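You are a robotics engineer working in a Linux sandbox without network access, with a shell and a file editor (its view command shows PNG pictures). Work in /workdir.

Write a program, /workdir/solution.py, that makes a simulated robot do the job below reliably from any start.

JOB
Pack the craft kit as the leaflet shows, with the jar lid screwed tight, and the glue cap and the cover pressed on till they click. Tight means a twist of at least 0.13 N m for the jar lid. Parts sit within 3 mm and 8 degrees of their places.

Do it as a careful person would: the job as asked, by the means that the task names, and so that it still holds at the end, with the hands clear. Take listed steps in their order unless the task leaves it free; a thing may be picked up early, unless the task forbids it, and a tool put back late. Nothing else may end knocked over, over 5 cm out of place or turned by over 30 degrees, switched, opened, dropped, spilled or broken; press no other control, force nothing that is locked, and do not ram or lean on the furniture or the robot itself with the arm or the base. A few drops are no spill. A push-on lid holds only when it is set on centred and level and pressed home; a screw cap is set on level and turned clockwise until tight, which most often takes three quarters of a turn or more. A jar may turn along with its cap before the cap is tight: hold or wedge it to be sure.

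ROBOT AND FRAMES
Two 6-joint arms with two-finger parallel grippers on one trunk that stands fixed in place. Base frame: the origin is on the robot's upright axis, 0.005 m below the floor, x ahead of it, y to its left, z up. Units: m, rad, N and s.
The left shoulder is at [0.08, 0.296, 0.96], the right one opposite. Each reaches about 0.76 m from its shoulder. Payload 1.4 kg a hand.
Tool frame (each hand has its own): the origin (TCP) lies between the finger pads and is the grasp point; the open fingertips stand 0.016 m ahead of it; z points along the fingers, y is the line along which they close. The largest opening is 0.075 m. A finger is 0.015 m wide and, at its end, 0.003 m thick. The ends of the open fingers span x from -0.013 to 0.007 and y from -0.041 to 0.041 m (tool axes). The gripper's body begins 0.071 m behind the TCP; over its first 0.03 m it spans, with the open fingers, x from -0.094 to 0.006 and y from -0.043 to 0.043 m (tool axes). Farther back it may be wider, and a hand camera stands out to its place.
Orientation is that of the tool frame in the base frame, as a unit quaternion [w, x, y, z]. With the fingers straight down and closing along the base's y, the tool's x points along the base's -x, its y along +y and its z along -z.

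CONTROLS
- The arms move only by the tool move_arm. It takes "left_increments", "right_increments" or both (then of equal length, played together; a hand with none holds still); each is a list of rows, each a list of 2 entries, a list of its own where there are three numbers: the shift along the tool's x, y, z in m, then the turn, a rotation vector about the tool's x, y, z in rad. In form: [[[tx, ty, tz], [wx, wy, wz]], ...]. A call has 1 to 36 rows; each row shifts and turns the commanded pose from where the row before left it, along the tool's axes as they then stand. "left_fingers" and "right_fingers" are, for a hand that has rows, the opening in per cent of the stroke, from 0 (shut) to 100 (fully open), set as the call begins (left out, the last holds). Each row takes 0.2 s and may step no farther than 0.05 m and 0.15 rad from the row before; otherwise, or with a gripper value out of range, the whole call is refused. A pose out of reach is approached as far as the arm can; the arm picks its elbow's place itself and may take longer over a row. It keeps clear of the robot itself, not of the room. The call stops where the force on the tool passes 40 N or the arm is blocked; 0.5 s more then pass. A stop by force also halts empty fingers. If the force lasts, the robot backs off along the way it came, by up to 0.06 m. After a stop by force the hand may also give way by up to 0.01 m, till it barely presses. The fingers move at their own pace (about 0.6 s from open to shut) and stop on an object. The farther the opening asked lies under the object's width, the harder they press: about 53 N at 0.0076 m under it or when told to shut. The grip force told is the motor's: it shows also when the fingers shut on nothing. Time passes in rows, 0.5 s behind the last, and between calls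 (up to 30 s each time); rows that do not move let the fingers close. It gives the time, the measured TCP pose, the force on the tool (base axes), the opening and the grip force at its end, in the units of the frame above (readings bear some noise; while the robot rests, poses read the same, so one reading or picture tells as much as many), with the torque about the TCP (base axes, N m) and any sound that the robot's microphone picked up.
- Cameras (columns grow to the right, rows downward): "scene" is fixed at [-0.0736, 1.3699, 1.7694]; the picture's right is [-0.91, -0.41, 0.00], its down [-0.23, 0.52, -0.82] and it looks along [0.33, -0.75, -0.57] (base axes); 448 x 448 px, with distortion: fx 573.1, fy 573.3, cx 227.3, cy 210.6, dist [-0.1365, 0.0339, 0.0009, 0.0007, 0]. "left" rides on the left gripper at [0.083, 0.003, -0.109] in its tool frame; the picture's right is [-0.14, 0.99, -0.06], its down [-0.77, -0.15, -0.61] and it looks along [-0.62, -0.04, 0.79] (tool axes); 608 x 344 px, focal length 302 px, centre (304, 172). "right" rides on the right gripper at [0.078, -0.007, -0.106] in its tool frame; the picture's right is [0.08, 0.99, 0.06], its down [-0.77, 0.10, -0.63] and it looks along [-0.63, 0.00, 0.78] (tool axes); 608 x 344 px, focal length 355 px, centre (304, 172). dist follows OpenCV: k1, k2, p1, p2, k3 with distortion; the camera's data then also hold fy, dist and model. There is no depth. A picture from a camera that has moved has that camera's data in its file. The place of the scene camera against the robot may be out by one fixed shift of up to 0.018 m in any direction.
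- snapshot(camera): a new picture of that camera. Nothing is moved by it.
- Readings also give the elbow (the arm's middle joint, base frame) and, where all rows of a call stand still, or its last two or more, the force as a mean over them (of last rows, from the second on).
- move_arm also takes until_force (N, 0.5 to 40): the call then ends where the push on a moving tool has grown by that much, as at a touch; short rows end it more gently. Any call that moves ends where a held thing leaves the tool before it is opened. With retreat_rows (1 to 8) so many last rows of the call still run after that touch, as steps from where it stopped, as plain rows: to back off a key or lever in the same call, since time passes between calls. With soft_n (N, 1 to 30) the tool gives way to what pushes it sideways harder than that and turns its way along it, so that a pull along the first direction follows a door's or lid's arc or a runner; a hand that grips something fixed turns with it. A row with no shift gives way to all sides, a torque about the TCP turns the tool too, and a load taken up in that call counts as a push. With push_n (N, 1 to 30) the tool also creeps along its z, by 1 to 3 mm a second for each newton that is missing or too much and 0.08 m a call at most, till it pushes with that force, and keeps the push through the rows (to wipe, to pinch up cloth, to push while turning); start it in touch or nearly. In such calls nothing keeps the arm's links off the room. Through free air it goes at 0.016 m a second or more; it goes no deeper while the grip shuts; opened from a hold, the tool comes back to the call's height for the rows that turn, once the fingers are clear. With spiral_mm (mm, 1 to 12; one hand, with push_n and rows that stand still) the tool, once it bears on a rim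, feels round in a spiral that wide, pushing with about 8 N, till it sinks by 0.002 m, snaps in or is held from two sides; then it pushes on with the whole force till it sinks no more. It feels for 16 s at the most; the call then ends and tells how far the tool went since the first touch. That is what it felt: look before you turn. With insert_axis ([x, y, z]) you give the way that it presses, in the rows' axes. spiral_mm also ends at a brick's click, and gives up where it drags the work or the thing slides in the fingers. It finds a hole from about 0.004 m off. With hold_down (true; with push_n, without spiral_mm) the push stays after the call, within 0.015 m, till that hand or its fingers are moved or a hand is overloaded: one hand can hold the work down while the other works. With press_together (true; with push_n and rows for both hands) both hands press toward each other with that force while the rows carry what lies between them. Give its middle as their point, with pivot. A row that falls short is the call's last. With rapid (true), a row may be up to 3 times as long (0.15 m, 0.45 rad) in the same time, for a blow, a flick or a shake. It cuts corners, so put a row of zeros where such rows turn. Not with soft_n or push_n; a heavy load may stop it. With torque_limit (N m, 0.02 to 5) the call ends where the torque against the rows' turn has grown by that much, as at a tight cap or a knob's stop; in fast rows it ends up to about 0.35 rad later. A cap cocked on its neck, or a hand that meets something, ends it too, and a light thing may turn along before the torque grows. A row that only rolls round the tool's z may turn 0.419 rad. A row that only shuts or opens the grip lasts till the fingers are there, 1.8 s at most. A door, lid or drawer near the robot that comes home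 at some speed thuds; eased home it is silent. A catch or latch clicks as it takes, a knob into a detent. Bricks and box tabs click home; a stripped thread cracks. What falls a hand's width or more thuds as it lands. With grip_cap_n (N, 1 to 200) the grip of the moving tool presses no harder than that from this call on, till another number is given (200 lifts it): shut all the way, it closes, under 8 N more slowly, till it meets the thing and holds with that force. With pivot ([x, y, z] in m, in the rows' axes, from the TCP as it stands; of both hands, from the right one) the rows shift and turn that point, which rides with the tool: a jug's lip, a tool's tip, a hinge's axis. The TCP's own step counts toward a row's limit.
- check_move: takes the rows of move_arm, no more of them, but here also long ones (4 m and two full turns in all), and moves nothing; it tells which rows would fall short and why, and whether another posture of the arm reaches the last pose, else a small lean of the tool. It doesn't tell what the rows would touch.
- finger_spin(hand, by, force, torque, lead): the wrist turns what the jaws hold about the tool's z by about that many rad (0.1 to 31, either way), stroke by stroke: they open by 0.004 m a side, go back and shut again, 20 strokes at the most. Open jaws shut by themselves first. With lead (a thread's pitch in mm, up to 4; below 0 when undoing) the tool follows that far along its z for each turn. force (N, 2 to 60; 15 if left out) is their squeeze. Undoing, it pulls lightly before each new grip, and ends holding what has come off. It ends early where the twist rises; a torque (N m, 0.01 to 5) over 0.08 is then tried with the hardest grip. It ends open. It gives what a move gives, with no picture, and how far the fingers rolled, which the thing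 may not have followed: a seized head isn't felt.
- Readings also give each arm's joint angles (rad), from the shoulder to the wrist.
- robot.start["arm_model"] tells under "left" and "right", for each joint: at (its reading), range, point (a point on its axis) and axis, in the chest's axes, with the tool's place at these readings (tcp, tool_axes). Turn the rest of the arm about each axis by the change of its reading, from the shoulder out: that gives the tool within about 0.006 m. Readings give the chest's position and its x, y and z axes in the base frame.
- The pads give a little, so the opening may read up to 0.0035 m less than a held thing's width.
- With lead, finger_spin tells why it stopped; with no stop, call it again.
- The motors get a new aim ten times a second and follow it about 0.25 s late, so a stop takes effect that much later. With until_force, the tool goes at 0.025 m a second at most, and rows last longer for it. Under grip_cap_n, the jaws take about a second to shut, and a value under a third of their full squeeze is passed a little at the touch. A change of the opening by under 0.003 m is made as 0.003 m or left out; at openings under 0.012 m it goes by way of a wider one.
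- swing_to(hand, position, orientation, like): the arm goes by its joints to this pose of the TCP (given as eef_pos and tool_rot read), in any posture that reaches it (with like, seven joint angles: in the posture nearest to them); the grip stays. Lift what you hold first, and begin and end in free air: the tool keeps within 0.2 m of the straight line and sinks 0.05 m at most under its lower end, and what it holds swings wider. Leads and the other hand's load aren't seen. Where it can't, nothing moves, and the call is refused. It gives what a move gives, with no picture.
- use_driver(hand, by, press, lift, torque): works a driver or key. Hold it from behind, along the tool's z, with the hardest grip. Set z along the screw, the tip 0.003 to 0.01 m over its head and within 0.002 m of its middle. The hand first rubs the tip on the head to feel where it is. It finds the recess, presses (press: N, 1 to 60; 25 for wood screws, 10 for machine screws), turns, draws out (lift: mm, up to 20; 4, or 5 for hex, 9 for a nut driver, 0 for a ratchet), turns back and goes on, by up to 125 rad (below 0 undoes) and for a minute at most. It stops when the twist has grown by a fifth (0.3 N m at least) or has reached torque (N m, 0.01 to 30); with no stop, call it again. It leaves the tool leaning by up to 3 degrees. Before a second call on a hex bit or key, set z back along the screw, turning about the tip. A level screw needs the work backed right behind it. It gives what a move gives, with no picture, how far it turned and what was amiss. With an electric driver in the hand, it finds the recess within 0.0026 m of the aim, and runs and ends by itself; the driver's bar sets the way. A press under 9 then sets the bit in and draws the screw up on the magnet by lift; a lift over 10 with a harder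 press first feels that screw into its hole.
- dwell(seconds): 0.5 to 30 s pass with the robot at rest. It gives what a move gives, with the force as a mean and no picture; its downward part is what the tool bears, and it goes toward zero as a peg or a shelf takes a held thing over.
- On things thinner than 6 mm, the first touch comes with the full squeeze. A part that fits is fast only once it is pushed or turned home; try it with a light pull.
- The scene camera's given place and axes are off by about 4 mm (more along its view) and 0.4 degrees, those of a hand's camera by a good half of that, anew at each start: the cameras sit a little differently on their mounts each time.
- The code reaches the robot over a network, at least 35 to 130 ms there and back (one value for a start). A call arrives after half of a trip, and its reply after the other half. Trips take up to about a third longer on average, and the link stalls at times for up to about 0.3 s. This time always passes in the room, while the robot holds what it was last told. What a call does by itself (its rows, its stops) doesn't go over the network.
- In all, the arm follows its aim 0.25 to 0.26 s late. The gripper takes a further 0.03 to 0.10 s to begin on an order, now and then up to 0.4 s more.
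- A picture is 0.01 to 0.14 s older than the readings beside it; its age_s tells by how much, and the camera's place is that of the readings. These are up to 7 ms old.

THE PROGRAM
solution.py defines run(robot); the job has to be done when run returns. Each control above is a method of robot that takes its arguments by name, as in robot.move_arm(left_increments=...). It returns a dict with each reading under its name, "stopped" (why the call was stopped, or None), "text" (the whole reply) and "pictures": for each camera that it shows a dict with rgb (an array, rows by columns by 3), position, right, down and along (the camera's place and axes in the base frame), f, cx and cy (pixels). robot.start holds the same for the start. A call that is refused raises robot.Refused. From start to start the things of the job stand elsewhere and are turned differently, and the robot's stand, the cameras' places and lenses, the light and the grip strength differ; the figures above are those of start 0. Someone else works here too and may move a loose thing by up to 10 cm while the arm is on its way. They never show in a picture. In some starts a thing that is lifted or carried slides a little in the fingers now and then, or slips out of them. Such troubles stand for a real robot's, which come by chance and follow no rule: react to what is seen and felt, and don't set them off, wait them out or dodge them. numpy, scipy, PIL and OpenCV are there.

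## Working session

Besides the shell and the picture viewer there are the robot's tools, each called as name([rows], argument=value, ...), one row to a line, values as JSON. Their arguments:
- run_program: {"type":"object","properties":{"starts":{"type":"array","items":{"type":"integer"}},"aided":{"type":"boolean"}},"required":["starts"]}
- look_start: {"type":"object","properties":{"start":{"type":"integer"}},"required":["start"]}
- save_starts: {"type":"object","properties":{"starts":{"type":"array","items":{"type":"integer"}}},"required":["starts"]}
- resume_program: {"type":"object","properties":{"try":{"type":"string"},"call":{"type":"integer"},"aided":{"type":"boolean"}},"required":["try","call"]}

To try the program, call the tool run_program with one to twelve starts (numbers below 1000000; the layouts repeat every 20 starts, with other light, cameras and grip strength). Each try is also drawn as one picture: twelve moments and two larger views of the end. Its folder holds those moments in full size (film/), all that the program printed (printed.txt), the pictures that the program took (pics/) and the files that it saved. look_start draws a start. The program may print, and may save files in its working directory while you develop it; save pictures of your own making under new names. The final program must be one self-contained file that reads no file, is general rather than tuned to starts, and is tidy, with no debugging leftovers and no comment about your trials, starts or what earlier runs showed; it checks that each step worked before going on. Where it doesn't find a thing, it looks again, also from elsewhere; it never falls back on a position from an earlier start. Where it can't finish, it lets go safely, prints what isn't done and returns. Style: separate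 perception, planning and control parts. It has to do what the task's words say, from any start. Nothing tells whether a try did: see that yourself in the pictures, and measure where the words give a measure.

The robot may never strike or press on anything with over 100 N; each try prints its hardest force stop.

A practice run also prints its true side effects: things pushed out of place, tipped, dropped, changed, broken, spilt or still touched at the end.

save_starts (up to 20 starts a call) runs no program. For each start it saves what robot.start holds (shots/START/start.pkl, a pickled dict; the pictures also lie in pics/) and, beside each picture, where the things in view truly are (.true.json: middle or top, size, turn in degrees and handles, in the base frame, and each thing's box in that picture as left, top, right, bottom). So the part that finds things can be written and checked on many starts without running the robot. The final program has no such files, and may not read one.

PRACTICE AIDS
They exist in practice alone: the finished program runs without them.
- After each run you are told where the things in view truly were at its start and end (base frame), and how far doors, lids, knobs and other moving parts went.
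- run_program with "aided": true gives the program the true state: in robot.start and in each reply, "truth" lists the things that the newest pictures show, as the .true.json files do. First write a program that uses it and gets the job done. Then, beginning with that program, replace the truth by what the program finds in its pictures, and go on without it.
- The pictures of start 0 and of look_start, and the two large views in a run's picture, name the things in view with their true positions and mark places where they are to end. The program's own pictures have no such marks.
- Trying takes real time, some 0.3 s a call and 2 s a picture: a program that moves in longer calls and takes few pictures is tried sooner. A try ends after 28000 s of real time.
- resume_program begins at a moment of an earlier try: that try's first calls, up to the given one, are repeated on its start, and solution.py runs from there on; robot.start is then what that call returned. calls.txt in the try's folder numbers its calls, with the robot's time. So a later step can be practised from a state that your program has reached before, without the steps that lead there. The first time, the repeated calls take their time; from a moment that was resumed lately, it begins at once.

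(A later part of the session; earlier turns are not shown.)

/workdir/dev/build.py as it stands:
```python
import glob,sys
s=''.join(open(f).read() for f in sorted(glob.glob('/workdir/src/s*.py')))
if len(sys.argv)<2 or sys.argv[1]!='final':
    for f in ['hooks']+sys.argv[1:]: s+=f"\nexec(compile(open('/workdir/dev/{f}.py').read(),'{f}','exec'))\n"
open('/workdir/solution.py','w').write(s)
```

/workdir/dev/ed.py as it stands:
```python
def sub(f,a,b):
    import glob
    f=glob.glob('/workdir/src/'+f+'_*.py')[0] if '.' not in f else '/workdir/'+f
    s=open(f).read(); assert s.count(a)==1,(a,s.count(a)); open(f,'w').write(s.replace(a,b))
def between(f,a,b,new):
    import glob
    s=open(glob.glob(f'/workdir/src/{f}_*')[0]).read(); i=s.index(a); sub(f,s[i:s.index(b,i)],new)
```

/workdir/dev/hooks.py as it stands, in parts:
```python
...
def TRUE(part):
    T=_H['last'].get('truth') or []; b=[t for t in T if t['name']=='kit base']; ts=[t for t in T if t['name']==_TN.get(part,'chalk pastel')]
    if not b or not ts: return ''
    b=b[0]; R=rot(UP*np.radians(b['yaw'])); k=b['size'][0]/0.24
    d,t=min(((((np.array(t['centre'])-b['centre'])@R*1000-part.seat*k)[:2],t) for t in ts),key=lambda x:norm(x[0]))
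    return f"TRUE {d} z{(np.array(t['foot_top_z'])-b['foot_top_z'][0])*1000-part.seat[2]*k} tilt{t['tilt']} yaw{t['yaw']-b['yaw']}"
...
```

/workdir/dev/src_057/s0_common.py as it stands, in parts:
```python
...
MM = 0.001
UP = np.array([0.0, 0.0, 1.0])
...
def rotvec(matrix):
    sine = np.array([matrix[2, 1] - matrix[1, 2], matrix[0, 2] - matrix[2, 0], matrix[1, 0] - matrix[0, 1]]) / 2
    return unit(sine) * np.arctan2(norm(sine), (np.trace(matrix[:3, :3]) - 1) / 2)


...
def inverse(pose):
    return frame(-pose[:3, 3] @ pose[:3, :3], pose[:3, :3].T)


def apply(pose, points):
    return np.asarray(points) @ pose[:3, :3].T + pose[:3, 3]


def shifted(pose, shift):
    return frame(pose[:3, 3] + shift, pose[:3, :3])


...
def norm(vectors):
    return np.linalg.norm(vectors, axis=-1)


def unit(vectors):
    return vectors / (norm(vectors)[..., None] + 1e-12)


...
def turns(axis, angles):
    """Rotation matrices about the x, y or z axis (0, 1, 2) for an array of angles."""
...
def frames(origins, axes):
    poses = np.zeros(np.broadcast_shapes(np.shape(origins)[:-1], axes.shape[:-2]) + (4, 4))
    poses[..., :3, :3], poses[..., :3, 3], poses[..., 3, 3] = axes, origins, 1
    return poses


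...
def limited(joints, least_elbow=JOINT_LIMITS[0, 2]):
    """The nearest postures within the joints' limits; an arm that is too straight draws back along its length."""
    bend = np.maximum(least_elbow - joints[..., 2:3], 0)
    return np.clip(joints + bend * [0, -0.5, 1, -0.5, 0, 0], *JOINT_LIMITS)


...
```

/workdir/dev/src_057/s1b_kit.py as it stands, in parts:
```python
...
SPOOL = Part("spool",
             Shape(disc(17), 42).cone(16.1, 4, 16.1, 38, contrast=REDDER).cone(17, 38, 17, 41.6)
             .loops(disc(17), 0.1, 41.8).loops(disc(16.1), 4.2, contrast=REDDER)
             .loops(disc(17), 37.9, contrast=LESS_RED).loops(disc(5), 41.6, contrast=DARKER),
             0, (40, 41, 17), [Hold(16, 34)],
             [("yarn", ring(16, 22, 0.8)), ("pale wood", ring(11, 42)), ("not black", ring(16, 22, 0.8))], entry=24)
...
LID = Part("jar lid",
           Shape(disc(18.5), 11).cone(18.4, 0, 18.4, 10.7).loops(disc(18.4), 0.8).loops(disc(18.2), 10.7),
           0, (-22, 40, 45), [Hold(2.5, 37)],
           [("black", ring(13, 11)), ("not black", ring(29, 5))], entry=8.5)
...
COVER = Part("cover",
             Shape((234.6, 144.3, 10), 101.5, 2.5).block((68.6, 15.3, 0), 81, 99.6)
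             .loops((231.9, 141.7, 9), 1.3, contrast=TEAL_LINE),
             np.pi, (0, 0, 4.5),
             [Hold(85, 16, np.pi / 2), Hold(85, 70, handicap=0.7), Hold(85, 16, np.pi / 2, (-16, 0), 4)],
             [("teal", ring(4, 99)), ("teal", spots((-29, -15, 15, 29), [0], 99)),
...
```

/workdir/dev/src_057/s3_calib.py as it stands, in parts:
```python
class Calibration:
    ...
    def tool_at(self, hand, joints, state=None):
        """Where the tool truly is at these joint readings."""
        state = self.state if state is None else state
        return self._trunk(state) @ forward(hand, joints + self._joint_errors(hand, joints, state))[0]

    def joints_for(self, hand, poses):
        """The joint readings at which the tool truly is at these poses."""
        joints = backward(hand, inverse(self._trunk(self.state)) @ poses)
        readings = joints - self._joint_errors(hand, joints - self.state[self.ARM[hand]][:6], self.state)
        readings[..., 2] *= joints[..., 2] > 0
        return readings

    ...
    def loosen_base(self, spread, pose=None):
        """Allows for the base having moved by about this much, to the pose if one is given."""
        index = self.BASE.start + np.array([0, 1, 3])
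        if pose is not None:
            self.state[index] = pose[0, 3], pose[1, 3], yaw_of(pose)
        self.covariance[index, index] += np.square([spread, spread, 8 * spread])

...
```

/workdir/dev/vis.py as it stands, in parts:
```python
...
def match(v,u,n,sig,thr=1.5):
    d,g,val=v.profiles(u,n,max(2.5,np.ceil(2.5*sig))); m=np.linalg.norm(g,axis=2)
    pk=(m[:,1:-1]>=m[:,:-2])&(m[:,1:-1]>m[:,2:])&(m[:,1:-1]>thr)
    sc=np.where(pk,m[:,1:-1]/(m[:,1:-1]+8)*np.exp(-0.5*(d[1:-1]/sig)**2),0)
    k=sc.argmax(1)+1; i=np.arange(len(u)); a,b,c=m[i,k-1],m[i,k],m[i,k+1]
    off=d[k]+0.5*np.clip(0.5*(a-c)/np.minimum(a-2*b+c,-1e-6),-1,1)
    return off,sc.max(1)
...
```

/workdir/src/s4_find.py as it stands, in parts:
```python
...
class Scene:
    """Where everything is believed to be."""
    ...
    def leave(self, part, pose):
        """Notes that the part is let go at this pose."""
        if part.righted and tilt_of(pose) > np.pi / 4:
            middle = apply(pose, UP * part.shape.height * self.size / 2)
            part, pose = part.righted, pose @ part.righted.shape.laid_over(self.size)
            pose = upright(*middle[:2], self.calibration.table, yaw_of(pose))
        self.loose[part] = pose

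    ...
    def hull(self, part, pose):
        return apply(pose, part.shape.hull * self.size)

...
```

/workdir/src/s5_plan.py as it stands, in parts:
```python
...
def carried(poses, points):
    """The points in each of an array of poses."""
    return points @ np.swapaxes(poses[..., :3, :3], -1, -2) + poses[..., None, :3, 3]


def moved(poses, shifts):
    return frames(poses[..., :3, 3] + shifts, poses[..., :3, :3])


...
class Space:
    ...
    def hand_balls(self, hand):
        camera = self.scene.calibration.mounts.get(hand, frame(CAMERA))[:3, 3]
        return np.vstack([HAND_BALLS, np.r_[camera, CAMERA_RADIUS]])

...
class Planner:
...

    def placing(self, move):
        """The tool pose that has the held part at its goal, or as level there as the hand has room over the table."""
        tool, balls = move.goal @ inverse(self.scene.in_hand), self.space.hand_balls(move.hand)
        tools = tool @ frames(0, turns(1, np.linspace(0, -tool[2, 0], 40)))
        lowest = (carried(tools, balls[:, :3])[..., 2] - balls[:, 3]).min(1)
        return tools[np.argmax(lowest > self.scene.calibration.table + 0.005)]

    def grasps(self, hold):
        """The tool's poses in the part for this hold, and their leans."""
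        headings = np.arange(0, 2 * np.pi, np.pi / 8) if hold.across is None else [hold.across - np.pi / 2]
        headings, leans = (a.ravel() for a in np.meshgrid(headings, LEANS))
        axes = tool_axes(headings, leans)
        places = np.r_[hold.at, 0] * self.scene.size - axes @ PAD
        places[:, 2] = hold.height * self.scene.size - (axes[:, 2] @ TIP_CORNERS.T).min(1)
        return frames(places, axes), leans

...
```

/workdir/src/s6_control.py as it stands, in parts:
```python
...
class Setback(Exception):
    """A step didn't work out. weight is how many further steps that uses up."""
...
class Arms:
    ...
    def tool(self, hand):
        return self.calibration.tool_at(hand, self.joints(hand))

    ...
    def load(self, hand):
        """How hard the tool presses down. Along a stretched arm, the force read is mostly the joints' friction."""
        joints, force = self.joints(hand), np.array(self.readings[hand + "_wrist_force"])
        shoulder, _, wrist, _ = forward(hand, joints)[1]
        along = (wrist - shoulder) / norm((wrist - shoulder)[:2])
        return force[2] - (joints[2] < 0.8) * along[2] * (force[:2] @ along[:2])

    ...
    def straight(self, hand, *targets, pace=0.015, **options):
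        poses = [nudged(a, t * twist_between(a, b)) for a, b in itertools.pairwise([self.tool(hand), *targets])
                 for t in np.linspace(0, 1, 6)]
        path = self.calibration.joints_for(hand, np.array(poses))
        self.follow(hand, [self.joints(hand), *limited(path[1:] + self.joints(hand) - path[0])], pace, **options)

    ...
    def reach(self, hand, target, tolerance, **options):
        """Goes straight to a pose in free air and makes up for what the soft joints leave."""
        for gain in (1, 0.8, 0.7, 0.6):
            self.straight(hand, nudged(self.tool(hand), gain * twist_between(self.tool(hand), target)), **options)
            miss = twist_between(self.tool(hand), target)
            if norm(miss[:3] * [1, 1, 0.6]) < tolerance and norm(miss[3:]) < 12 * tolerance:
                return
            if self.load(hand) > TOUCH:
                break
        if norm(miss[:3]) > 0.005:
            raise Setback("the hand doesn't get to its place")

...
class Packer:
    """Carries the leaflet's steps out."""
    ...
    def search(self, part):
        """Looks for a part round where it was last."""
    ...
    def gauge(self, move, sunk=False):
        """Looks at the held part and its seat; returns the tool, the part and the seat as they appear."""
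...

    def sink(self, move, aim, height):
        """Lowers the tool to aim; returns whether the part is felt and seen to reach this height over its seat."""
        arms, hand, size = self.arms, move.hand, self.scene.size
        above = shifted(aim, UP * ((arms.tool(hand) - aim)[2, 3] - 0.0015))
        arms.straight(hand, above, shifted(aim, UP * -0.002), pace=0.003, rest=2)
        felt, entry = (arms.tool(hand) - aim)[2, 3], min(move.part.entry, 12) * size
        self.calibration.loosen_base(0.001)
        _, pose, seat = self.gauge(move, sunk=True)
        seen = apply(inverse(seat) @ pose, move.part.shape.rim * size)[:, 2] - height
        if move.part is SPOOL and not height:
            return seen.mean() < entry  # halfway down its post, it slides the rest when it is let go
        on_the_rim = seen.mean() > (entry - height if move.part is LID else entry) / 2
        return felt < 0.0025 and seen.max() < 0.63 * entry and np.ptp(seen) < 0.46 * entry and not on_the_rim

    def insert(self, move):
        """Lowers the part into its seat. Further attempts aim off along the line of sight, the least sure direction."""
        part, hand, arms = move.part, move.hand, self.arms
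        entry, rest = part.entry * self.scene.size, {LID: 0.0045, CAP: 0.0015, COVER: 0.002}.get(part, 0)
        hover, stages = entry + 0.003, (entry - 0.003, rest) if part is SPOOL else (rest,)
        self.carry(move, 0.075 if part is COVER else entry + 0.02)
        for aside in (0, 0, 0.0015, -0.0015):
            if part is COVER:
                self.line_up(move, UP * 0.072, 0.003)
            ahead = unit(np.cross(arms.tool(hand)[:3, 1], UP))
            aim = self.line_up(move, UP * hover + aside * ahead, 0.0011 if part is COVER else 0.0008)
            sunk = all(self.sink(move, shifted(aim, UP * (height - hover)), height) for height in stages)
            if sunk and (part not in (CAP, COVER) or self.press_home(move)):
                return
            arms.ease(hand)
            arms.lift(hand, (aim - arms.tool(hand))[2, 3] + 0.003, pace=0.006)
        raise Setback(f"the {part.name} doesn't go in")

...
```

View /workdir/v/a.png

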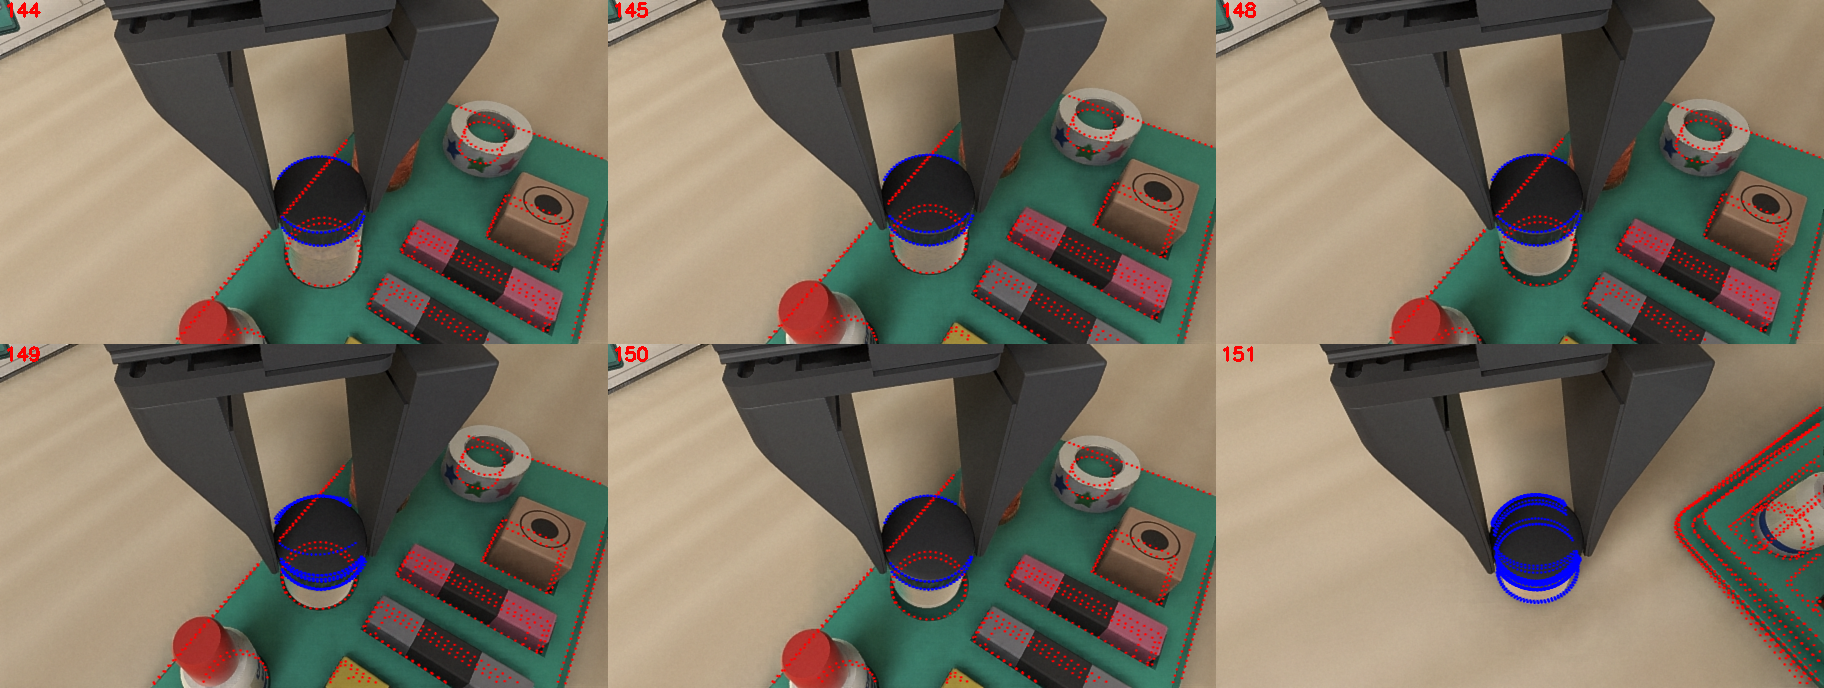

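```bash
cd /workdir && grep -n "on_the_rim" dev/src_057/s6_control.py; cat > dev/t_sink2.py <<'E'
import re,glob,numpy as np,sys
np.set_printoptions(suppress=True,precision=1,linewidth=200)
part=sys.argv[1]; seqs=[]
for f in sorted(g for r in sys.argv[2:] for g in glob.glob(f'runs/{r}*/log.txt')):
    cur=None
    for l in open(f):
        if l.startswith('MOVE'):
            cur=[] if part+' seat' in l else None
            if cur is not None: seqs.append((f[5:17],cur))
        m=re.search(r'move . n\d+ \S+ \[(.*?)\] F \[(.*?)\]',l)
        if m: F=float(m[2].split()[2]); prev,pos=(pos if 'pos' in dir() else 0),np.array(m[1].split(),float)
        m=re.match(r' gaugeS \[(.*?)\] TRUE \[(.*?)\] z\[(.*?)\] tilt(\d+)',l)
        if m and cur is not None:
            s=np.array(m[1].split(),float); z=np.array(m[3].split(),float); xy=np.array(m[2].split(),float)
            cur.append(np.r_[np.hypot(*s[:2]),s[2],np.hypot(s[3],s[4]),np.hypot(*xy),z,int(m[4]),F,pos-prev])
seqs=[s for s in seqs if s[1]]
n=2 if part=='spool' else 1
one=np.array([s[1][-1] for s in seqs if len(s[1])==n]); print(len(seqs),len(one))
print('cols: seen xy z tilt | true xy zlo zhi tilt | F | dtool')
for q in (0,5,50,95,100): print(q,np.percentile(one,q,axis=0))
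for f,c in seqs:
    if len(c)>n:
        for r in c: print(f,r)
E
python dev/t_sink2.py "jar lid" 03 04 05 06
```

```text
418:        on_the_rim = move.part is LID and seen.mean() > (entry - height) / 2
419:        return felt < 0.0025 and seen.max() < 0.63 * entry and np.ptp(seen) < 0.46 * entry and not on_the_rim
102 94
cols: seen xy z tilt | true xy zlo zhi tilt | F | dtool
0 [  0.   -2.2   0.    0.1 -22.2  11.8   0.   -0.5  -2.2  -1.9 -13.2]
5 [ 0.1  3.2  0.   0.2  2.7 14.   0.   0.3 -1.3 -1.2 -9. ]
50 [ 0.5  4.4  0.2  0.9  3.9 14.9  0.   2.6 -0.1  0.  -7.2]
95 [ 1.4  6.4  0.5  1.7  6.5 18.1 53.4  6.8  1.   1.  -5.5]
100 [  3.4   7.8   0.8  12.2  44.1  57.1 180.    9.2   1.5   1.4  -4.5]
044_start202 [  0.6   8.9   0.6   0.9   7.1  20.1 176.    8.5   0.3  -1.1  -3.9]
044_start202 [  2.1   8.9   0.4   2.2   6.1  20.1 176.    7.6  -1.5  -1.7  -3.3]
044_start202 [  2.4   8.7   0.5   2.6   6.1  20.1 176.    8.3   0.3   0.   -2.6]
044_start202 [  2.    8.9   0.4   2.3   6.1  20.1 176.    7.1  -1.1  -1.   -3.2]
055_start235 [ 3.3  8.5  0.1  2.4  5.3 19.3  5.   8.  -2.3  2.1 -6.5]
055_start235 [ 0.4  4.3  0.4  1.   4.3 15.3  0.   9.3 -1.1  1.8 -6.8]
058_start241 [ 3.   7.6  0.3  3.5  7.4 18.4  1.   6.3 -2.9 -1.3 -7. ]
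058_start241 [ 0.1  6.   2.8  1.3  7.4 18.4  1.   9.6 -1.1 -1.1 -4.7]
058_start245 [ 0.4  7.7  0.3  1.3  6.9 18.9  1.   8.3  0.  -0.1 -3.9]
058_start245 [ 1.   4.4  0.5  1.2  3.9 14.9  0.   2.1 -0.7  0.  -6.9]
058_start249 [ 3.1  6.4  2.2  1.9  7.9 17.9  0.   8.2  0.7  0.7 -3.6]
058_start249 [  1.9   2.9   0.2   1.7   2.9  14.9   2.    4.4  -0.2  -0.5 -10.4]
058_start250 [ 1.9  8.5  0.1  1.5  5.5 18.5  2.   6.6 -1.1 -0.2 -5.2]
058_start250 [ 1.2  6.2  3.9  0.8  4.5 18.5  4.   9.2  0.5 -0.5 -6.4]
059_start256 [ 1.2  6.9  4.   1.2  6.6 18.6  2.   3.9 -1.1 -0.3 -4.8]
059_start256 [ 1.3  4.7  0.2  1.6  4.6 16.6  2.   3.5  0.5  0.6 -6.8]
060_start274 [ 4.3  7.   0.3  2.8  3.8 17.8  4.   4.  -2.4  0.8 -7.7]
060_start274 [ 5.5  6.5 10.   5.7  1.8 20.8 11.   8.5 -5.6  3.  -6.1]
```

```bash
cd /workdir/dev && cat > e_.py <<'E'
from ed import *
between('s5','''    def placing(self, move):''','''    def grasps(self, hold):''','''    def placing(self, move):
        """The tool pose that has the held part at its goal; one that has slid is levelled as far as that can be."""
        scene, balls = self.scene, self.space.hand_balls(move.hand)
        slid = np.linspace(0, rotvec(scene.in_hand @ move.grasp)[1], 40)
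        tools = move.goal @ inverse(scene.in_hand) @ frames(0, turns(1, slid))
        feet = carried(tools, scene.hull(move.part, scene.in_hand))[..., 2:].min(1)
        tools = moved(tools, UP * (feet[0] - feet))
        joints = scene.calibration.joints_for(move.hand, np.stack([tools, moved(tools, UP * 0.025)]))
        clear = (carried(tools, balls[:, :3])[..., 2] - balls[:, 3]).min(1) > scene.calibration.table + 0.005
        return next(iter(tools[clear & np.isclose(joints, limited(joints, 0.2)).all((0, 2))]), tools[-1])

''')
sub('s6','''        """Goes straight to a pose in free air and makes up for what the soft joints leave."""
''','''        """Goes straight to a pose in free air and makes up for what the soft joints leave."""
        nearest = self.calibration.tool_at(hand, limited(self.calibration.joints_for(hand, target)))
        if norm((nearest - target)[:3, 3]) > 0.005:
            raise Setback("the arm doesn't reach")
''')
between('s6','''    def sink(self, move, aim, height):''','''    def insert(self, move):''','''    def sink(self, move, aim, height):
        """Lowers the tool to aim; returns whether the part is felt and seen to reach this height over its seat.

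        The lid is judged only once it is let go, for it would take the jar along if it were lifted again.
        """
        arms, hand, size = self.arms, move.hand, self.scene.size
        above = shifted(aim, UP * ((arms.tool(hand) - aim)[2, 3] - 0.0015))
        arms.straight(hand, above, shifted(aim, UP * -0.002), pace=0.003, rest=2)
        felt, entry = (arms.tool(hand) - aim)[2, 3], min(move.part.entry, 12) * size
        self.calibration.loosen_base(0.001)
        if move.part is LID:
            return True
        _, pose, seat = self.gauge(move, sunk=True)
        seen = apply(inverse(seat) @ pose, move.part.shape.rim * size)[:, 2] - height
        if move.part is SPOOL and not height:
            return seen.mean() < entry  # halfway down its post, it slides the rest when it is let go
        return felt < 0.0025 and seen.mean() < 0.5 * entry and seen.max() < 0.63 * entry and np.ptp(seen) < 0.46 * entry

''')
E
python e_.py; cat x_res.py; cat > x_lid.py <<'E'
# resume with the lid aimed off on its first try
_lu=Packer.line_up; _st={'n':0}
_off=np.array(open('/workdir/dev/lid.txt').read().split(),float)*MM
def _line_up(s,move,offset,tol):
    if move.part is LID:
        _st['n']+=1
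        if _st['n']==1:
            ahead=unit(np.cross(s.arms.tool(move.hand)[:3,1],UP)); offset=offset+_off[0]*ahead+_off[1]*np.cross(UP,ahead)
    return _lu(s,move,offset,tol)
Packer.line_up=_line_up
_un=Scene.undone
Scene.undone=lambda s:[p for p in _un(s) if p is not COVER]
E
echo "3 0" > lid.txt; echo 060_start274 399 > resume.txt; python build.py x_res x_lid
```

```text
def MAIN(P):
    import glob
    run_,call=open('/workdir/dev/resume.txt').read().split()
    restore(P,pickle.load(open(glob.glob(f'/workdir/runs/{run_}*')[0]+f'/state_{call}.pkl','rb'))); _H['n']=int(call)
    P.begin=lambda:None; P.pack()
```

resume_program(try="060_start274", call=399, aided=true)

```text
start 274: the program ran to its end; ended at 1151 s after 335 calls; force stops 0; side effects: none; picture: runs/061_start274/film.png
truly, at the start (base frame, m): kit base middle [0.523, 0.056, 0.764], turned -79.0 degrees; chalk pastel middle [0.697, 0.106, 0.751], turned 3.0 degrees; chalk pastel middle [0.486, -0.156, 0.751], turned -30.0 degrees; chalk pastel middle [0.671, 0.267, 0.751], turned 14.0 degrees; chalk pastel middle [0.443, 0.333, 0.751], turned -59.0 degrees; glue bottle middle [0.365, 0.337, 0.773], turned -33.0 degrees; glitter jar middle [0.482, 0.202, 0.765], turned -79.0 degrees; yarn spool middle [0.385, 0.199, 0.764], turned -137.0 degrees; sticker roll middle [0.546, 0.275, 0.753], turned -34.0 degrees; stamp block middle [0.503, -0.348, 0.757], turned -153.0 degrees; bottle cap middle [0.373, 0.103, 0.753], turned -172.0 degrees; jar lid middle [0.713, 0.019, 0.749], turned -48.0 degrees; kit cover middle [0.684, -0.294, 0.793], turned -69.0 degrees
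truly, at the end (base frame, m): kit base middle [0.396, 0.025, 0.764], turned -83.0 degrees; chalk pastel middle [0.36, 0.111, 0.761], turned -83.0 degrees; chalk pastel middle [0.364, 0.079, 0.761], turned -83.0 degrees; chalk pastel middle [0.368, 0.047, 0.761], turned -83.0 degrees; chalk pastel middle [0.372, 0.015, 0.761], turned -83.0 degrees; glue bottle middle [0.425, 0.113, 0.783], turned -27.0 degrees; glitter jar middle [0.659, -0.08, 0.761], turned 131.0 degrees; yarn spool middle [0.44, -0.009, 0.781], turned -159.0 degrees; sticker roll middle [0.405, -0.057, 0.77], turned -97.0 degrees; stamp block middle [0.362, -0.024, 0.767], turned -83.0 degrees; bottle cap middle [0.425, 0.113, 0.808], turned -162.0 degrees; jar lid middle [0.433, 0.051, 0.759], turned 86.0 degrees; kit cover middle [0.684, -0.294, 0.793], turned -69.0 degrees
the jar lid isn't in its seat
the jar lid isn't where it was
the jar lid isn't in its seat
the hand doesn't get to its place
the hand doesn't get to its place
the hand doesn't get to its place
the jar lid isn't in its seat
the hand doesn't get to its place
the hand doesn't get to its place
```

```bash
cd /workdir && grep -n "^MOVE\|SETBACK" runs/061_start274/log.txt | head -30 | cut -c1-140; dev/ctx 061_start274 '30,175' 'lid' | cut -c1-140 | grep -v " uf $" | head -90
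```

```text
1:MOVE @399 jar lid seat left lean0 w37 cost0.0 [484.5 223.6] [432.3  70.9] cpu1
77:SETBACK the jar lid isn't in its seat
124:MOVE @470 jar lid relay left lean49 w37 cost2.0 [740.9 186.2] [475. 275.] cpu12
155:MOVE @488 jar lid seat left lean0 w37 cost0.0 [481.2 275.2] [431.7  69.9] cpu12
160:SETBACK the jar lid isn't where it was
163:MOVE @492 upturned jar lid relay left lean0 w37 cost1.5 [483.1 275.2] [425. 325.] cpu17
198:MOVE @510 upturned jar lid relay left lean49 w37 cost0.6 [423.  325.3] [421.4 331.4] cpu22
249:MOVE @527 lying jar lid relay left lean0 w37 cost2.1 [423.7 325.3] [375. 275.] cpu27
305:MOVE @545 lying jar lid relay left lean34 w37 cost0.5 [374.5 276.9] [358.2 286.3] cpu34
360:MOVE @562 jar lid seat left lean0 w37 cost0.0 [371.2 277.2] [431.7  70.9] cpu35
429:SETBACK the jar lid isn't in its seat
438:MOVE @594 jar lid seat left lean0 w37 cost0.4 [433.5  71.4] [431.4  70.6] cpu40
457:SETBACK the hand doesn't get to its place
497:MOVE @643 jar lid seat left lean0 w37 cost0.6 [430.3  68.5] [429.7  65.6] cpu67
508:SETBACK the hand doesn't get to its place
512:MOVE @652 jar lid seat left lean0 w37 cost0.5 [427.9  65.8] [428.9  65.8] cpu68
530:SETBACK the hand doesn't get to its place
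542:MOVE @670 jar lid seat left lean0 w37 cost0.4 [430.7  59.1] [429.3  64.7] cpu72
629:SETBACK the jar lid isn't in its seat
639:MOVE @705 jar lid seat left lean0 w37 cost0.4 [434.   58.7] [430.1  58.7] cpu78
657:SETBACK the hand doesn't get to its place
670:MOVE @724 jar lid seat left lean0 w37 cost0.6 [425.7  58.5] [424.   59.3] cpu81
684:SETBACK the hand doesn't get to its place
 fit 6 jar lid q0.82 c0.93 sh0.65 n78 [-0.1 0. 0.2 0. 0. 0. ]
 fit 6 jar lid q0.82 c0.93 sh0.65 n77 [-0.1 0.1 0.2 0. 0. -0. ]
 gauge [-1. 1.7 32.2 -0.3 -0.4 0. ] TRUE [-1.5 -0.2] z[31.7 42.7] tilt0 yaw27.0
 fit 7 jar lid q0.84 c0.91 sh0.65 n78 [ 0.1 -0. -0.1 -0. -0. 0. ]
 fit 7 jar lid q0.83 c0.91 sh0.65 n78 [ 0.2 -0.1 -0.2 -0.1 -0.2 0. ]
 gauge [ 2.8 -0.6 9.7 -0.1 -0. 0. ] TRUE [2.1 3.3] z[ 9.8 20.8] tilt0 yaw27.0
 fit 8 jar lid q0.83 c0.92 sh0.66 n79 [-0. 0. 0. -0. -0. -0.]
 fit 8 jar lid q0.83 c0.92 sh0.66 n79 [ 0.1 -0.1 -0.1 -0.1 -0.2 -0. ]
 gauge [ 2.5 -1.8 10.8 0.1 0.1 -0. ] TRUE [3. 3.1] z[10.8 21.8] tilt1 yaw27.0
 #419 move l n7 t613.6 [433.3 55. 812.8] F [ 2.3 -0.9 6.3] Mz -0.05 o 0.0356 
 #420 move l n5 t615.2 [434.3 54.2 813.4] F [-5.9 4.2 2.9] Mz 0.01 o 0.0356 
 #421 move l n2 t616.1 [435.8 53.4 811.4] F [-5.3 3.3 0.9] Mz 0.04 o 0.0465 
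 #422 move l n7 t618.1 [436.2 53.5 834.4] F [-0.8 1.2 -1.8] Mz 0.0 o 0.0465 
 fit 9 jar lid q0.29 c0.01 sh1.00 n115 [-1.1 0.3 -6.7 -4.9 -3.4 0. ]
 fit 9 jar lid q0.17 c0.01 sh1.00 n119 [-0.3 -0.3 0. 0. 0. -0. ]
 DOUBT jar lid False TRUE [-61.8 322.2] z[-43.2 -33.2] tilt180 yaw88.0
 #424 move l n13 t621.7 [ 245.7 274.5 1038.3] F [ 1.5 -1. 1.4] Mz -0.04 o 0.0215 
 #425 move r n23 t626.9 [439.3 23.2 935.6] F [ 0.7 -0.2 1.4] Mz -0.05 o 0.004 
 fit 10 jar lid q0.64 c0.02 sh1.00 n112 [ 2.5 -3.6 -16.1 12. 9.4 0. ]
 fit 10 jar lid q0.25 c0.01 sh1.00 n118 [ 0.2 -0.9 -0. 0. 0. 0. ]
 DOUBT jar lid False TRUE [-61.8 322.2] z[-43.2 -33.2] tilt180 yaw88.0
 #427 move r n28 t633.5 [332.7 45.5 935.9] F [2.1 1.5 0.2] Mz 0.07 o 0.004 
 fit 11 jar lid q0.27 c0.01 sh1.00 n123 [ -2.6 -1.4 -14.1 0.7 -7.5 0. ]
 fit 11 jar lid q0.22 c0.05 sh1.00 n123 [ 0. -0.3 -0. 0. 0. -0. ]
 DOUBT jar lid False TRUE [-61.8 322.2] z[-43.2 -33.2] tilt180 yaw88.0
 #429 move r n8 t636.0 [320.7 16.9 933.1] F [ 0.5 1.2 -0.6] Mz -0.05 o 0.004 
 fit 12 jar lid q0.31 c0.09 sh0.76 n96 [ 1.5 -1.4 8.5 6.5 2.6 0. ]
 fit 12 jar lid q0.27 c0.06 sh0.92 n115 [ 0.3 0.3 0. -0. 0. 0. ]
 DOUBT jar lid False TRUE [-61.8 322.2] z[-43.2 -33.2] tilt180 yaw88.0
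SETBACK the jar lid isn't in its seat
 #431 move r n12 t639.5 [ 242.3 -272.5 1042.5] F [-1.4 -1.5 -2.1] Mz -0.03 o 0.0201 
 #432 move l n15 t643.1 [401. 11.2 936.8] F [-3.9 3. -1.8] Mz -0.03 o 0.0046 
 #434 move l n15 t647.0 [387.7 52.5 934.5] F [-4.8 2.6 -1.6] Mz 0.04 o 0.0046 
 FIND {'jar lid': None, 'lying jar lid': None, 'upturned jar lid': None}
 #436 move l n11 t650.9 [410.4 83.6 935.1] F [-3.1 2.2 -1.3] Mz 0.01 o 0.0046 
 FIND {'jar lid': None, 'lying jar lid': None, 'upturned jar lid': None}
 #438 move l n13 t655.4 [288.5 300.5 991. ] F [2.5 0.5 2.2] Mz -0.05 o 0.0046 
 #440 move l n8 t657.7 [209.7 253.7 987.9] F [-0.8 0.9 -1.2] Mz 0.0 o 0.0046 
 #442 move l n11 t660.6 [292.7 231.7 989.9] F [-3.1 0.3 -2.1] Mz -0.02 o 0.0046 
 #444 move l n9 t663.0 [349.9 260.5 990.9] F [-1.8 -0.1 -1.2] Mz -0.05 o 0.0046 
 #446 move l n9 t665.5 [439.4 201.9 990. ] F [-3.4 -0.2 -1.5] Mz -0.04 o 0.0046 
 #448 move l n9 t668.0 [404.4 14.9 988.9] F [0. 0.3 1.4] Mz 0.01 o 0.0046 
 #450 move l n10 t670.6 [434.1 210.4 991.1] F [-1.2 -0.5 -1.3] Mz 0.03 o 0.0046 
 #452 move l n12 t673.7 [384.1 61.7 960. ] F [-3.5 3.2 -1.2] Mz 0.03 o 0.0046 
 #454 move l n11 t676.5 [ 244.7 272.4 1041.6] F [ 1.1 -0.2 1. ] Mz 0.03 o 0.0205 
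 #455 move r n6 t678.4 [ 291.5 -298.8 987. ] F [0. 0. 1.3] Mz -0.03 o 0.004 
 #457 move r n8 t680.6 [ 208.5 -253.9 991.4] F [ 1.2 -0.4 1. ] Mz 0.02 o 0.004 
 #459 move r n12 t683.7 [ 292.4 -232.3 989.3] F [ 0.6 -0.5 0. ] Mz 0.05 o 0.004 
 #461 move r n9 t686.1 [ 349.7 -260.6 991.1] F [-0.6 0.6 -0.9] Mz 0.01 o 0.004 
 #463 move r n9 t688.6 [ 440.9 -201.3 986.9] F [ 0.5 -1. 0.5] Mz 0.03 o 0.004 
 #465 move r n9 t691.1 [407.1 -16.3 993.8] F [-4.4 -3.6 -2.4] Mz -0.02 o 0.004 
 #467 move r n10 t693.7 [ 429.5 -210.1 990.2] F [2.2 1.5 1. ] Mz -0.06 o 0.004 
 #469 move r n12 t696.8 [385.2 -59.8 960.7] F [-3.1 -3. -2. ] Mz -0.03 o 0.004 
 FIND {'jar lid': [741.0, 186.0]}
MOVE @470 jar lid relay left lean49 w37 cost2.0 [740.9 186.2] [475. 275.] cpu12
 #471 move r n11 t703.0 [ 245.9 -272.9 1039. ] F [1.7 0.4 1.4] Mz 0.0 o 0.0198 
 #472 move l n18 t707.2 [725.5 178.6 794.1] F [-2.5 1. 2. ] Mz -0.02 o 0.0525 
 fit 32 jar lid q0.70 c0.28 sh1.00 n129 [-2.4 -0.3 -0.5 0.1 0.1 0. ]
 #474 move l n2 t708.3 [726.9 173.2 785.5] F [-5.8 2.1 1.6] Mz -0.06 o 0.0525 
 fit 33 jar lid q0.72 c0.29 sh1.00 n128 [-0.3 0.3 -0.2 0.1 0.2 0. ]
 #478 move l n3 t713.6 [738. 172.7 771.6] F [ 3.2 -0.1 1.4] Mz 0.0 o 0.0353 {'grip_cap_n': 25} 
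 fit 34 jar lid q0.81 c0.43 sh0.54 n70 [ 1.2 0.1 3.7 0. 0.2 -0. ]
 fit 34 jar lid q0.82 c0.43 sh0.54 n70 [-0.3 0.1 0. 0. 0.1 -0. ]
 #480 move l n8 t715.9 [735.5 173.3 792.4] F [ 6.6 -1.3 -2. ] Mz 0.01 o 0.0353 
 fit 35 jar lid q0.84 c0.54 sh0.55 n71 [-0. 0.1 -0. 0. 0.1 -0. ]
 fit 35 jar lid q0.85 c0.54 sh0.55 n70 [-0.4 0.2 0. 0. 0.2 -0. ]
 #482 move l n16 t719.8 [475.7 266.3 790.8] F [ 0.5 -0.5 1.3] Mz 0.01 o 0.0353 
 fit 36 jar lid q0.90 c0.56 sh0.55 n71 [-0.2 0.1 0.1 -0. -0. -0. ]
 fit 36 jar lid q0.90 c0.56 sh0.55 n71 [-0.1 0.1 0. -0. -0. -0. ]
 #485 move l n6 t723.8 [478.7 265.1 764.7] F [-2.3 1.2 3.1] Mz 0.01 o 0.0353 
 #486 move l n2 t725.4 [479. 265.6 765. ] F [-2.5 1.5 4.5] Mz -0.05 o 0.0521 
 #487 move l n8 t727.5 [461.4 266.1 787.9] F [ 1.8 -1.3 -2.1] Mz 0.03 o 0.0525 
 fit 37 jar lid q0.82 c0.34 sh1.00 n128 [ 6.2 0.2 2.2 0.1 0.1 -0. ]
MOVE @488 jar lid seat left lean0 w37 cost0.0 [481.2 275.2] [431.7 69.9] cpu12
 #489 move l n13 t731.0 [487.7 267. 783.3] F [-0.5 -1. 1.7] Mz 0.05 o 0.0525 
 fit 38 jar lid q0.80 c0.56 sh1.00 n119 [ 1.9 0. 0.9 0. -0. 0. ]
SETBACK the jar lid isn't where it was
 #491 move l n2 t732.2 [487.7 267. 783.3] F [-0.8 0.2 1.5] Mz 0.01 o 0.0525 
 #492 move l n8 t734.3 [487.5 266.5 821.6] F [-0.7 -0.5 -2. ] Mz 0.01 o 0.0525 
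MOVE @492 upturned jar lid relay left lean0 w37 cost1.5 [483.1 275.2] [425. 325.] cpu17
 #493 move l n9 t740.8 [489.8 264.6 784.8] F [-0.8 0. 0.8] Mz 0.03 o 0.0525 
 fit 39 jar lid q0.82 c0.72 sh1.00 n119 [-0.1 -1.8 0.7 0.1 0.1 -0. ]
 #495 move l n2 t742.0 [491.7 264.2 776.6] F [-4.7 1.2 1.1] Mz 0.0 o 0.0525 
 #496 move l n2 t742.9 [489.3 265.1 776.3] F [ 5.6 -1.7 -1.9] Mz -0.01 o 0.0525 
 fit 40 jar lid q0.84 c0.69 sh1.00 n120 [0.5 0.7 1.6 0.1 0. 0. ]
 #499 move l n3 t747.1 [490.4 266.5 760.5] F [-3.6 0.4 1. ] Mz 0.03 o 0.0356 {'grip_cap_n': 25} 
```

```bash
cd /workdir && dev/ctx 061_start274 '380,460' 'lid' | cut -c1-140 | head -70; cd dev; python - <<'E'
import pickle,glob
for k in (8,9,10,11,12):
    d=pickle.load(open(f'/workdir/runs/061_start274/v{k:03d}.pkl','rb'))
    print(k,[(t['name'],t['centre'],t['yaw'],t['tilt'],t['foot_top_z']) for t in d['truth'] or [] if t['name'] in('jar lid','glitter jar')])
E
```

```text
 #572 move l n15 t864.2 [432.3 55.1 834.2] F [-3.5 2.5 -0.1] Mz 0.02 o 0.0356 
 fit 67 jar lid q0.80 c0.92 sh0.64 n77 [ 0. 0. 0. -0. -0. 0.]
 fit 67 jar lid q0.80 c0.92 sh0.64 n77 [ 0.1 -0.1 -0.1 -0.1 -0.2 0. ]
 gauge [-1.1 -2.7 29.7 -0.3 0. 0. ] TRUE [ 2.3 -1.8] z[29.7 40.7] tilt0 yaw186.0
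 #574 move l n7 t866.5 [433.6 60.1 816. ] F [ 0.1 -0.8 1.1] Mz 0.0 o 0.0356 uf 
 #575 move l n2 t867.4 [434. 58. 815.6] F [1.2 0. 0.5] Mz -0.02 o 0.0356 uf 
 fit 68 jar lid q0.81 c0.91 sh0.63 n76 [ 0. -0. -0.1 -0. -0. -0. ]
 fit 68 jar lid q0.80 c0.91 sh0.63 n76 [ 0.1 -0.1 -0.2 -0.1 -0.1 -0. ]
 gauge [ 0.3 1. 10.5 0.1 -0.2 -0. ] TRUE [-0.4 0.6] z[10.8 21.8] tilt0 yaw186.0
 #577 move l n2 t868.7 [433.9 57.1 816.4] F [-3.9 3.3 -0.9] Mz 0.0 o 0.0356 uf 
 fit 69 jar lid q0.81 c0.91 sh0.63 n76 [-0. -0. -0. -0. -0. 0.]
 fit 69 jar lid q0.81 c0.91 sh0.63 n76 [ 0. -0. -0.1 -0.1 -0.1 0. ]
 gauge [ 0.5 0.1 12. -0.1 -0.2 0. ] TRUE [0.6 0.4] z[11.8 22.8] tilt0 yaw186.0
 #579 move l n8 t871.2 [432.2 56.7 807.8] F [0.3 0.3 0.6] Mz -0.04 o 0.0356 
 #580 move l n2 t872.3 [432.4 56. 806.5] F [-4.9 2.8 0.2] Mz 0.0 o 0.0455 
 #581 move l n7 t874.3 [433.8 56.7 830.4] F [-0.6 -0.3 -0.7] Mz 0.01 o 0.0455 
 fit 70 jar lid q0.23 c0.37 sh1.00 n117 [-1.6 0.7 -7.3 -1.6 -5.2 0. ]
 fit 70 jar lid q0.19 c0.32 sh1.00 n119 [-0.5 0.1 -0. 0. -0. 0. ]
 DOUBT jar lid False TRUE [0.6 0.4] z[-34.2 -23.2] tilt0 yaw184.0
 #583 move l n13 t877.9 [ 241.4 274.4 1040.6] F [0.9 0.2 1.4] Mz -0.01 o 0.0208 
 #584 move r n23 t883.1 [433.2 26.9 935.6] F [-4.3 -3.5 -1.6] Mz -0.03 o 0.0036 
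 fit 71 jar lid q0.63 c0.98 sh1.00 n117 [ 2.7 -3.9 -14.8 0.8 -0.2 -0. ]
 fit 71 jar lid q0.20 c0.33 sh1.00 n119 [ 0.2 -0.5 -0. -0. 0. 0. ]
 DOUBT jar lid False TRUE [0.6 0.4] z[-34.2 -23.2] tilt0 yaw184.0
 #586 move r n28 t889.6 [336.3 46. 931.9] F [2.2 3.6 1.5] Mz 0.02 o 0.0036 
 fit 72 jar lid q0.40 c0.54 sh1.00 n123 [ -3.2 -0.6 -17.9 2.3 -1.8 -0. ]
 fit 72 jar lid q0.17 c0.15 sh1.00 n122 [ 0.1 0.1 0. -0. -0. 0. ]
 DOUBT jar lid False TRUE [0.6 0.4] z[-34.2 -23.2] tilt0 yaw184.0
 #588 move r n8 t892.2 [319.7 18.1 934.6] F [2.4 3.1 0.5] Mz 0.0 o 0.0036 
 fit 73 jar lid q0.28 c0.07 sh0.92 n115 [ 0.4 -0. 0.2 2. 7.7 0. ]
 fit 73 jar lid q0.21 c0.05 sh0.90 n113 [-0.3 0.1 -0. 0. 0. -0. ]
 DOUBT jar lid False TRUE [0.6 0.4] z[-34.2 -23.2] tilt0 yaw184.0
SETBACK the jar lid isn't in its seat
 #590 move r n12 t895.7 [ 244.1 -273.7 1039.3] F [ 0.1 0.7 -1.5] Mz -0.02 o 0.0205 
 #591 move l n15 t899.3 [404.4 11.7 937. ] F [-3.2 4. -1. ] Mz 0.0 o 0.0017 
 #593 move l n15 t903.3 [389. 53.4 929.4] F [-3. 2.2 -1.7] Mz 0.02 o 0.0017 
 FIND {'jar lid': [433.0, 71.0], 'lying jar lid': None, 'upturned jar lid': None}
MOVE @594 jar lid seat left lean0 w37 cost0.4 [433.5 71.4] [431.4 70.6] cpu40
 #595 move l n11 t907.4 [435.9 57. 796.5] F [-4.1 2.6 0.9] Mz 0.01 o 0.0518 
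 fit 76 jar lid q0.62 c0.99 sh1.00 n119 [-0.4 -0.8 1.1 1.7 0.8 0. ]
 #597 move l n2 t908.7 [435.1 58.1 787.5] F [-1.4 0.7 0.8] Mz 0.0 o 0.0518 
 fit 77 jar lid q0.64 c0.97 sh1.00 n119 [-0.9 -0.1 0.4 0.6 0.3 -0. ]
 #599 move l n8 t911.1 [433. 58.6 775.7] F [-2.6 1.1 6.1] Mz -0.05 o 0.0518 uf 
 #600 move l n3 t912.3 [432.8 58.2 775.2] F [-3.7 2.6 8.9] Mz -0.01 o 0.0518 uf 
 #601 move l n3 t913.5 [432.6 58.2 775. ] F [-1. 1.9 12.2] Mz 0.01 o 0.0518 uf 
 #602 move l n3 t915.4 [431.5 57.3 774.9] F [-2.4 1.2 13.3] Mz -0.01 o 0.035 {'grip_cap_n': 25} 
 fit 78 jar lid q0.65 c0.92 sh0.68 n82 [ 1.4 -2.3 -5. -0. -0. -0. ]
 fit 78 jar lid q0.62 c0.92 sh0.70 n84 [ 0. -0.1 -0.2 -0. -0. -0. ]
 #604 move l n2 t916.7 [434.2 58.5 775.1] F [-2. 3. 14.] Mz -0.02 o 0.0518 
 #605 move l n6 t918.4 [432.8 57.9 772.9] F [ 4.4 0.9 24.1] Mz 0.04 o 0.0518 uf 
SETBACK the hand doesn't get to its place
 #606 move l n5 t920.1 [433.3 57.6 775. ] F [-3.8 6.5 13.8] Mz -0.09 o 0.0518 
 #607 move l n5 t921.6 [433.9 56.7 776.7] F [ 4.5 -0.5 7.7] Mz -0.04 o 0.0521 
 #608 move l n5 t923.2 [435.2 55. 778.1] F [-2.8 3.3 1.2] Mz -0.02 o 0.0521 
8 [('glitter jar', [0.439, 0.062, 0.775], -53.0, 0, [0.753, 0.796]), ('jar lid', [0.442, 0.06, 0.803], -54.0, 1, [0.798, 0.809])]
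9 [('glitter jar', [0.659, -0.08, 0.761], 131.0, 90, [0.739, 0.784]), ('jar lid', [0.747, 0.174, 0.749], 7.0, 180, [0.744, 0.754])]
10 [('glitter jar', [0.659, -0.08, 0.761], 131.0, 90, [0.739, 0.784]), ('jar lid', [0.747, 0.174, 0.749], 7.0, 180, [0.744, 0.754])]
11 [('glitter jar', [0.659, -0.08, 0.761], 131.0, 90, [0.739, 0.784]), ('jar lid', [0.747, 0.174, 0.749], 7.0, 180, [0.744, 0.754])]
12 [('glitter jar', [0.659, -0.08, 0.761], 131.0, 90, [0.739, 0.784]), ('jar lid', [0.747, 0.174, 0.749], 7.0, 180, [0.744, 0.754])]
```

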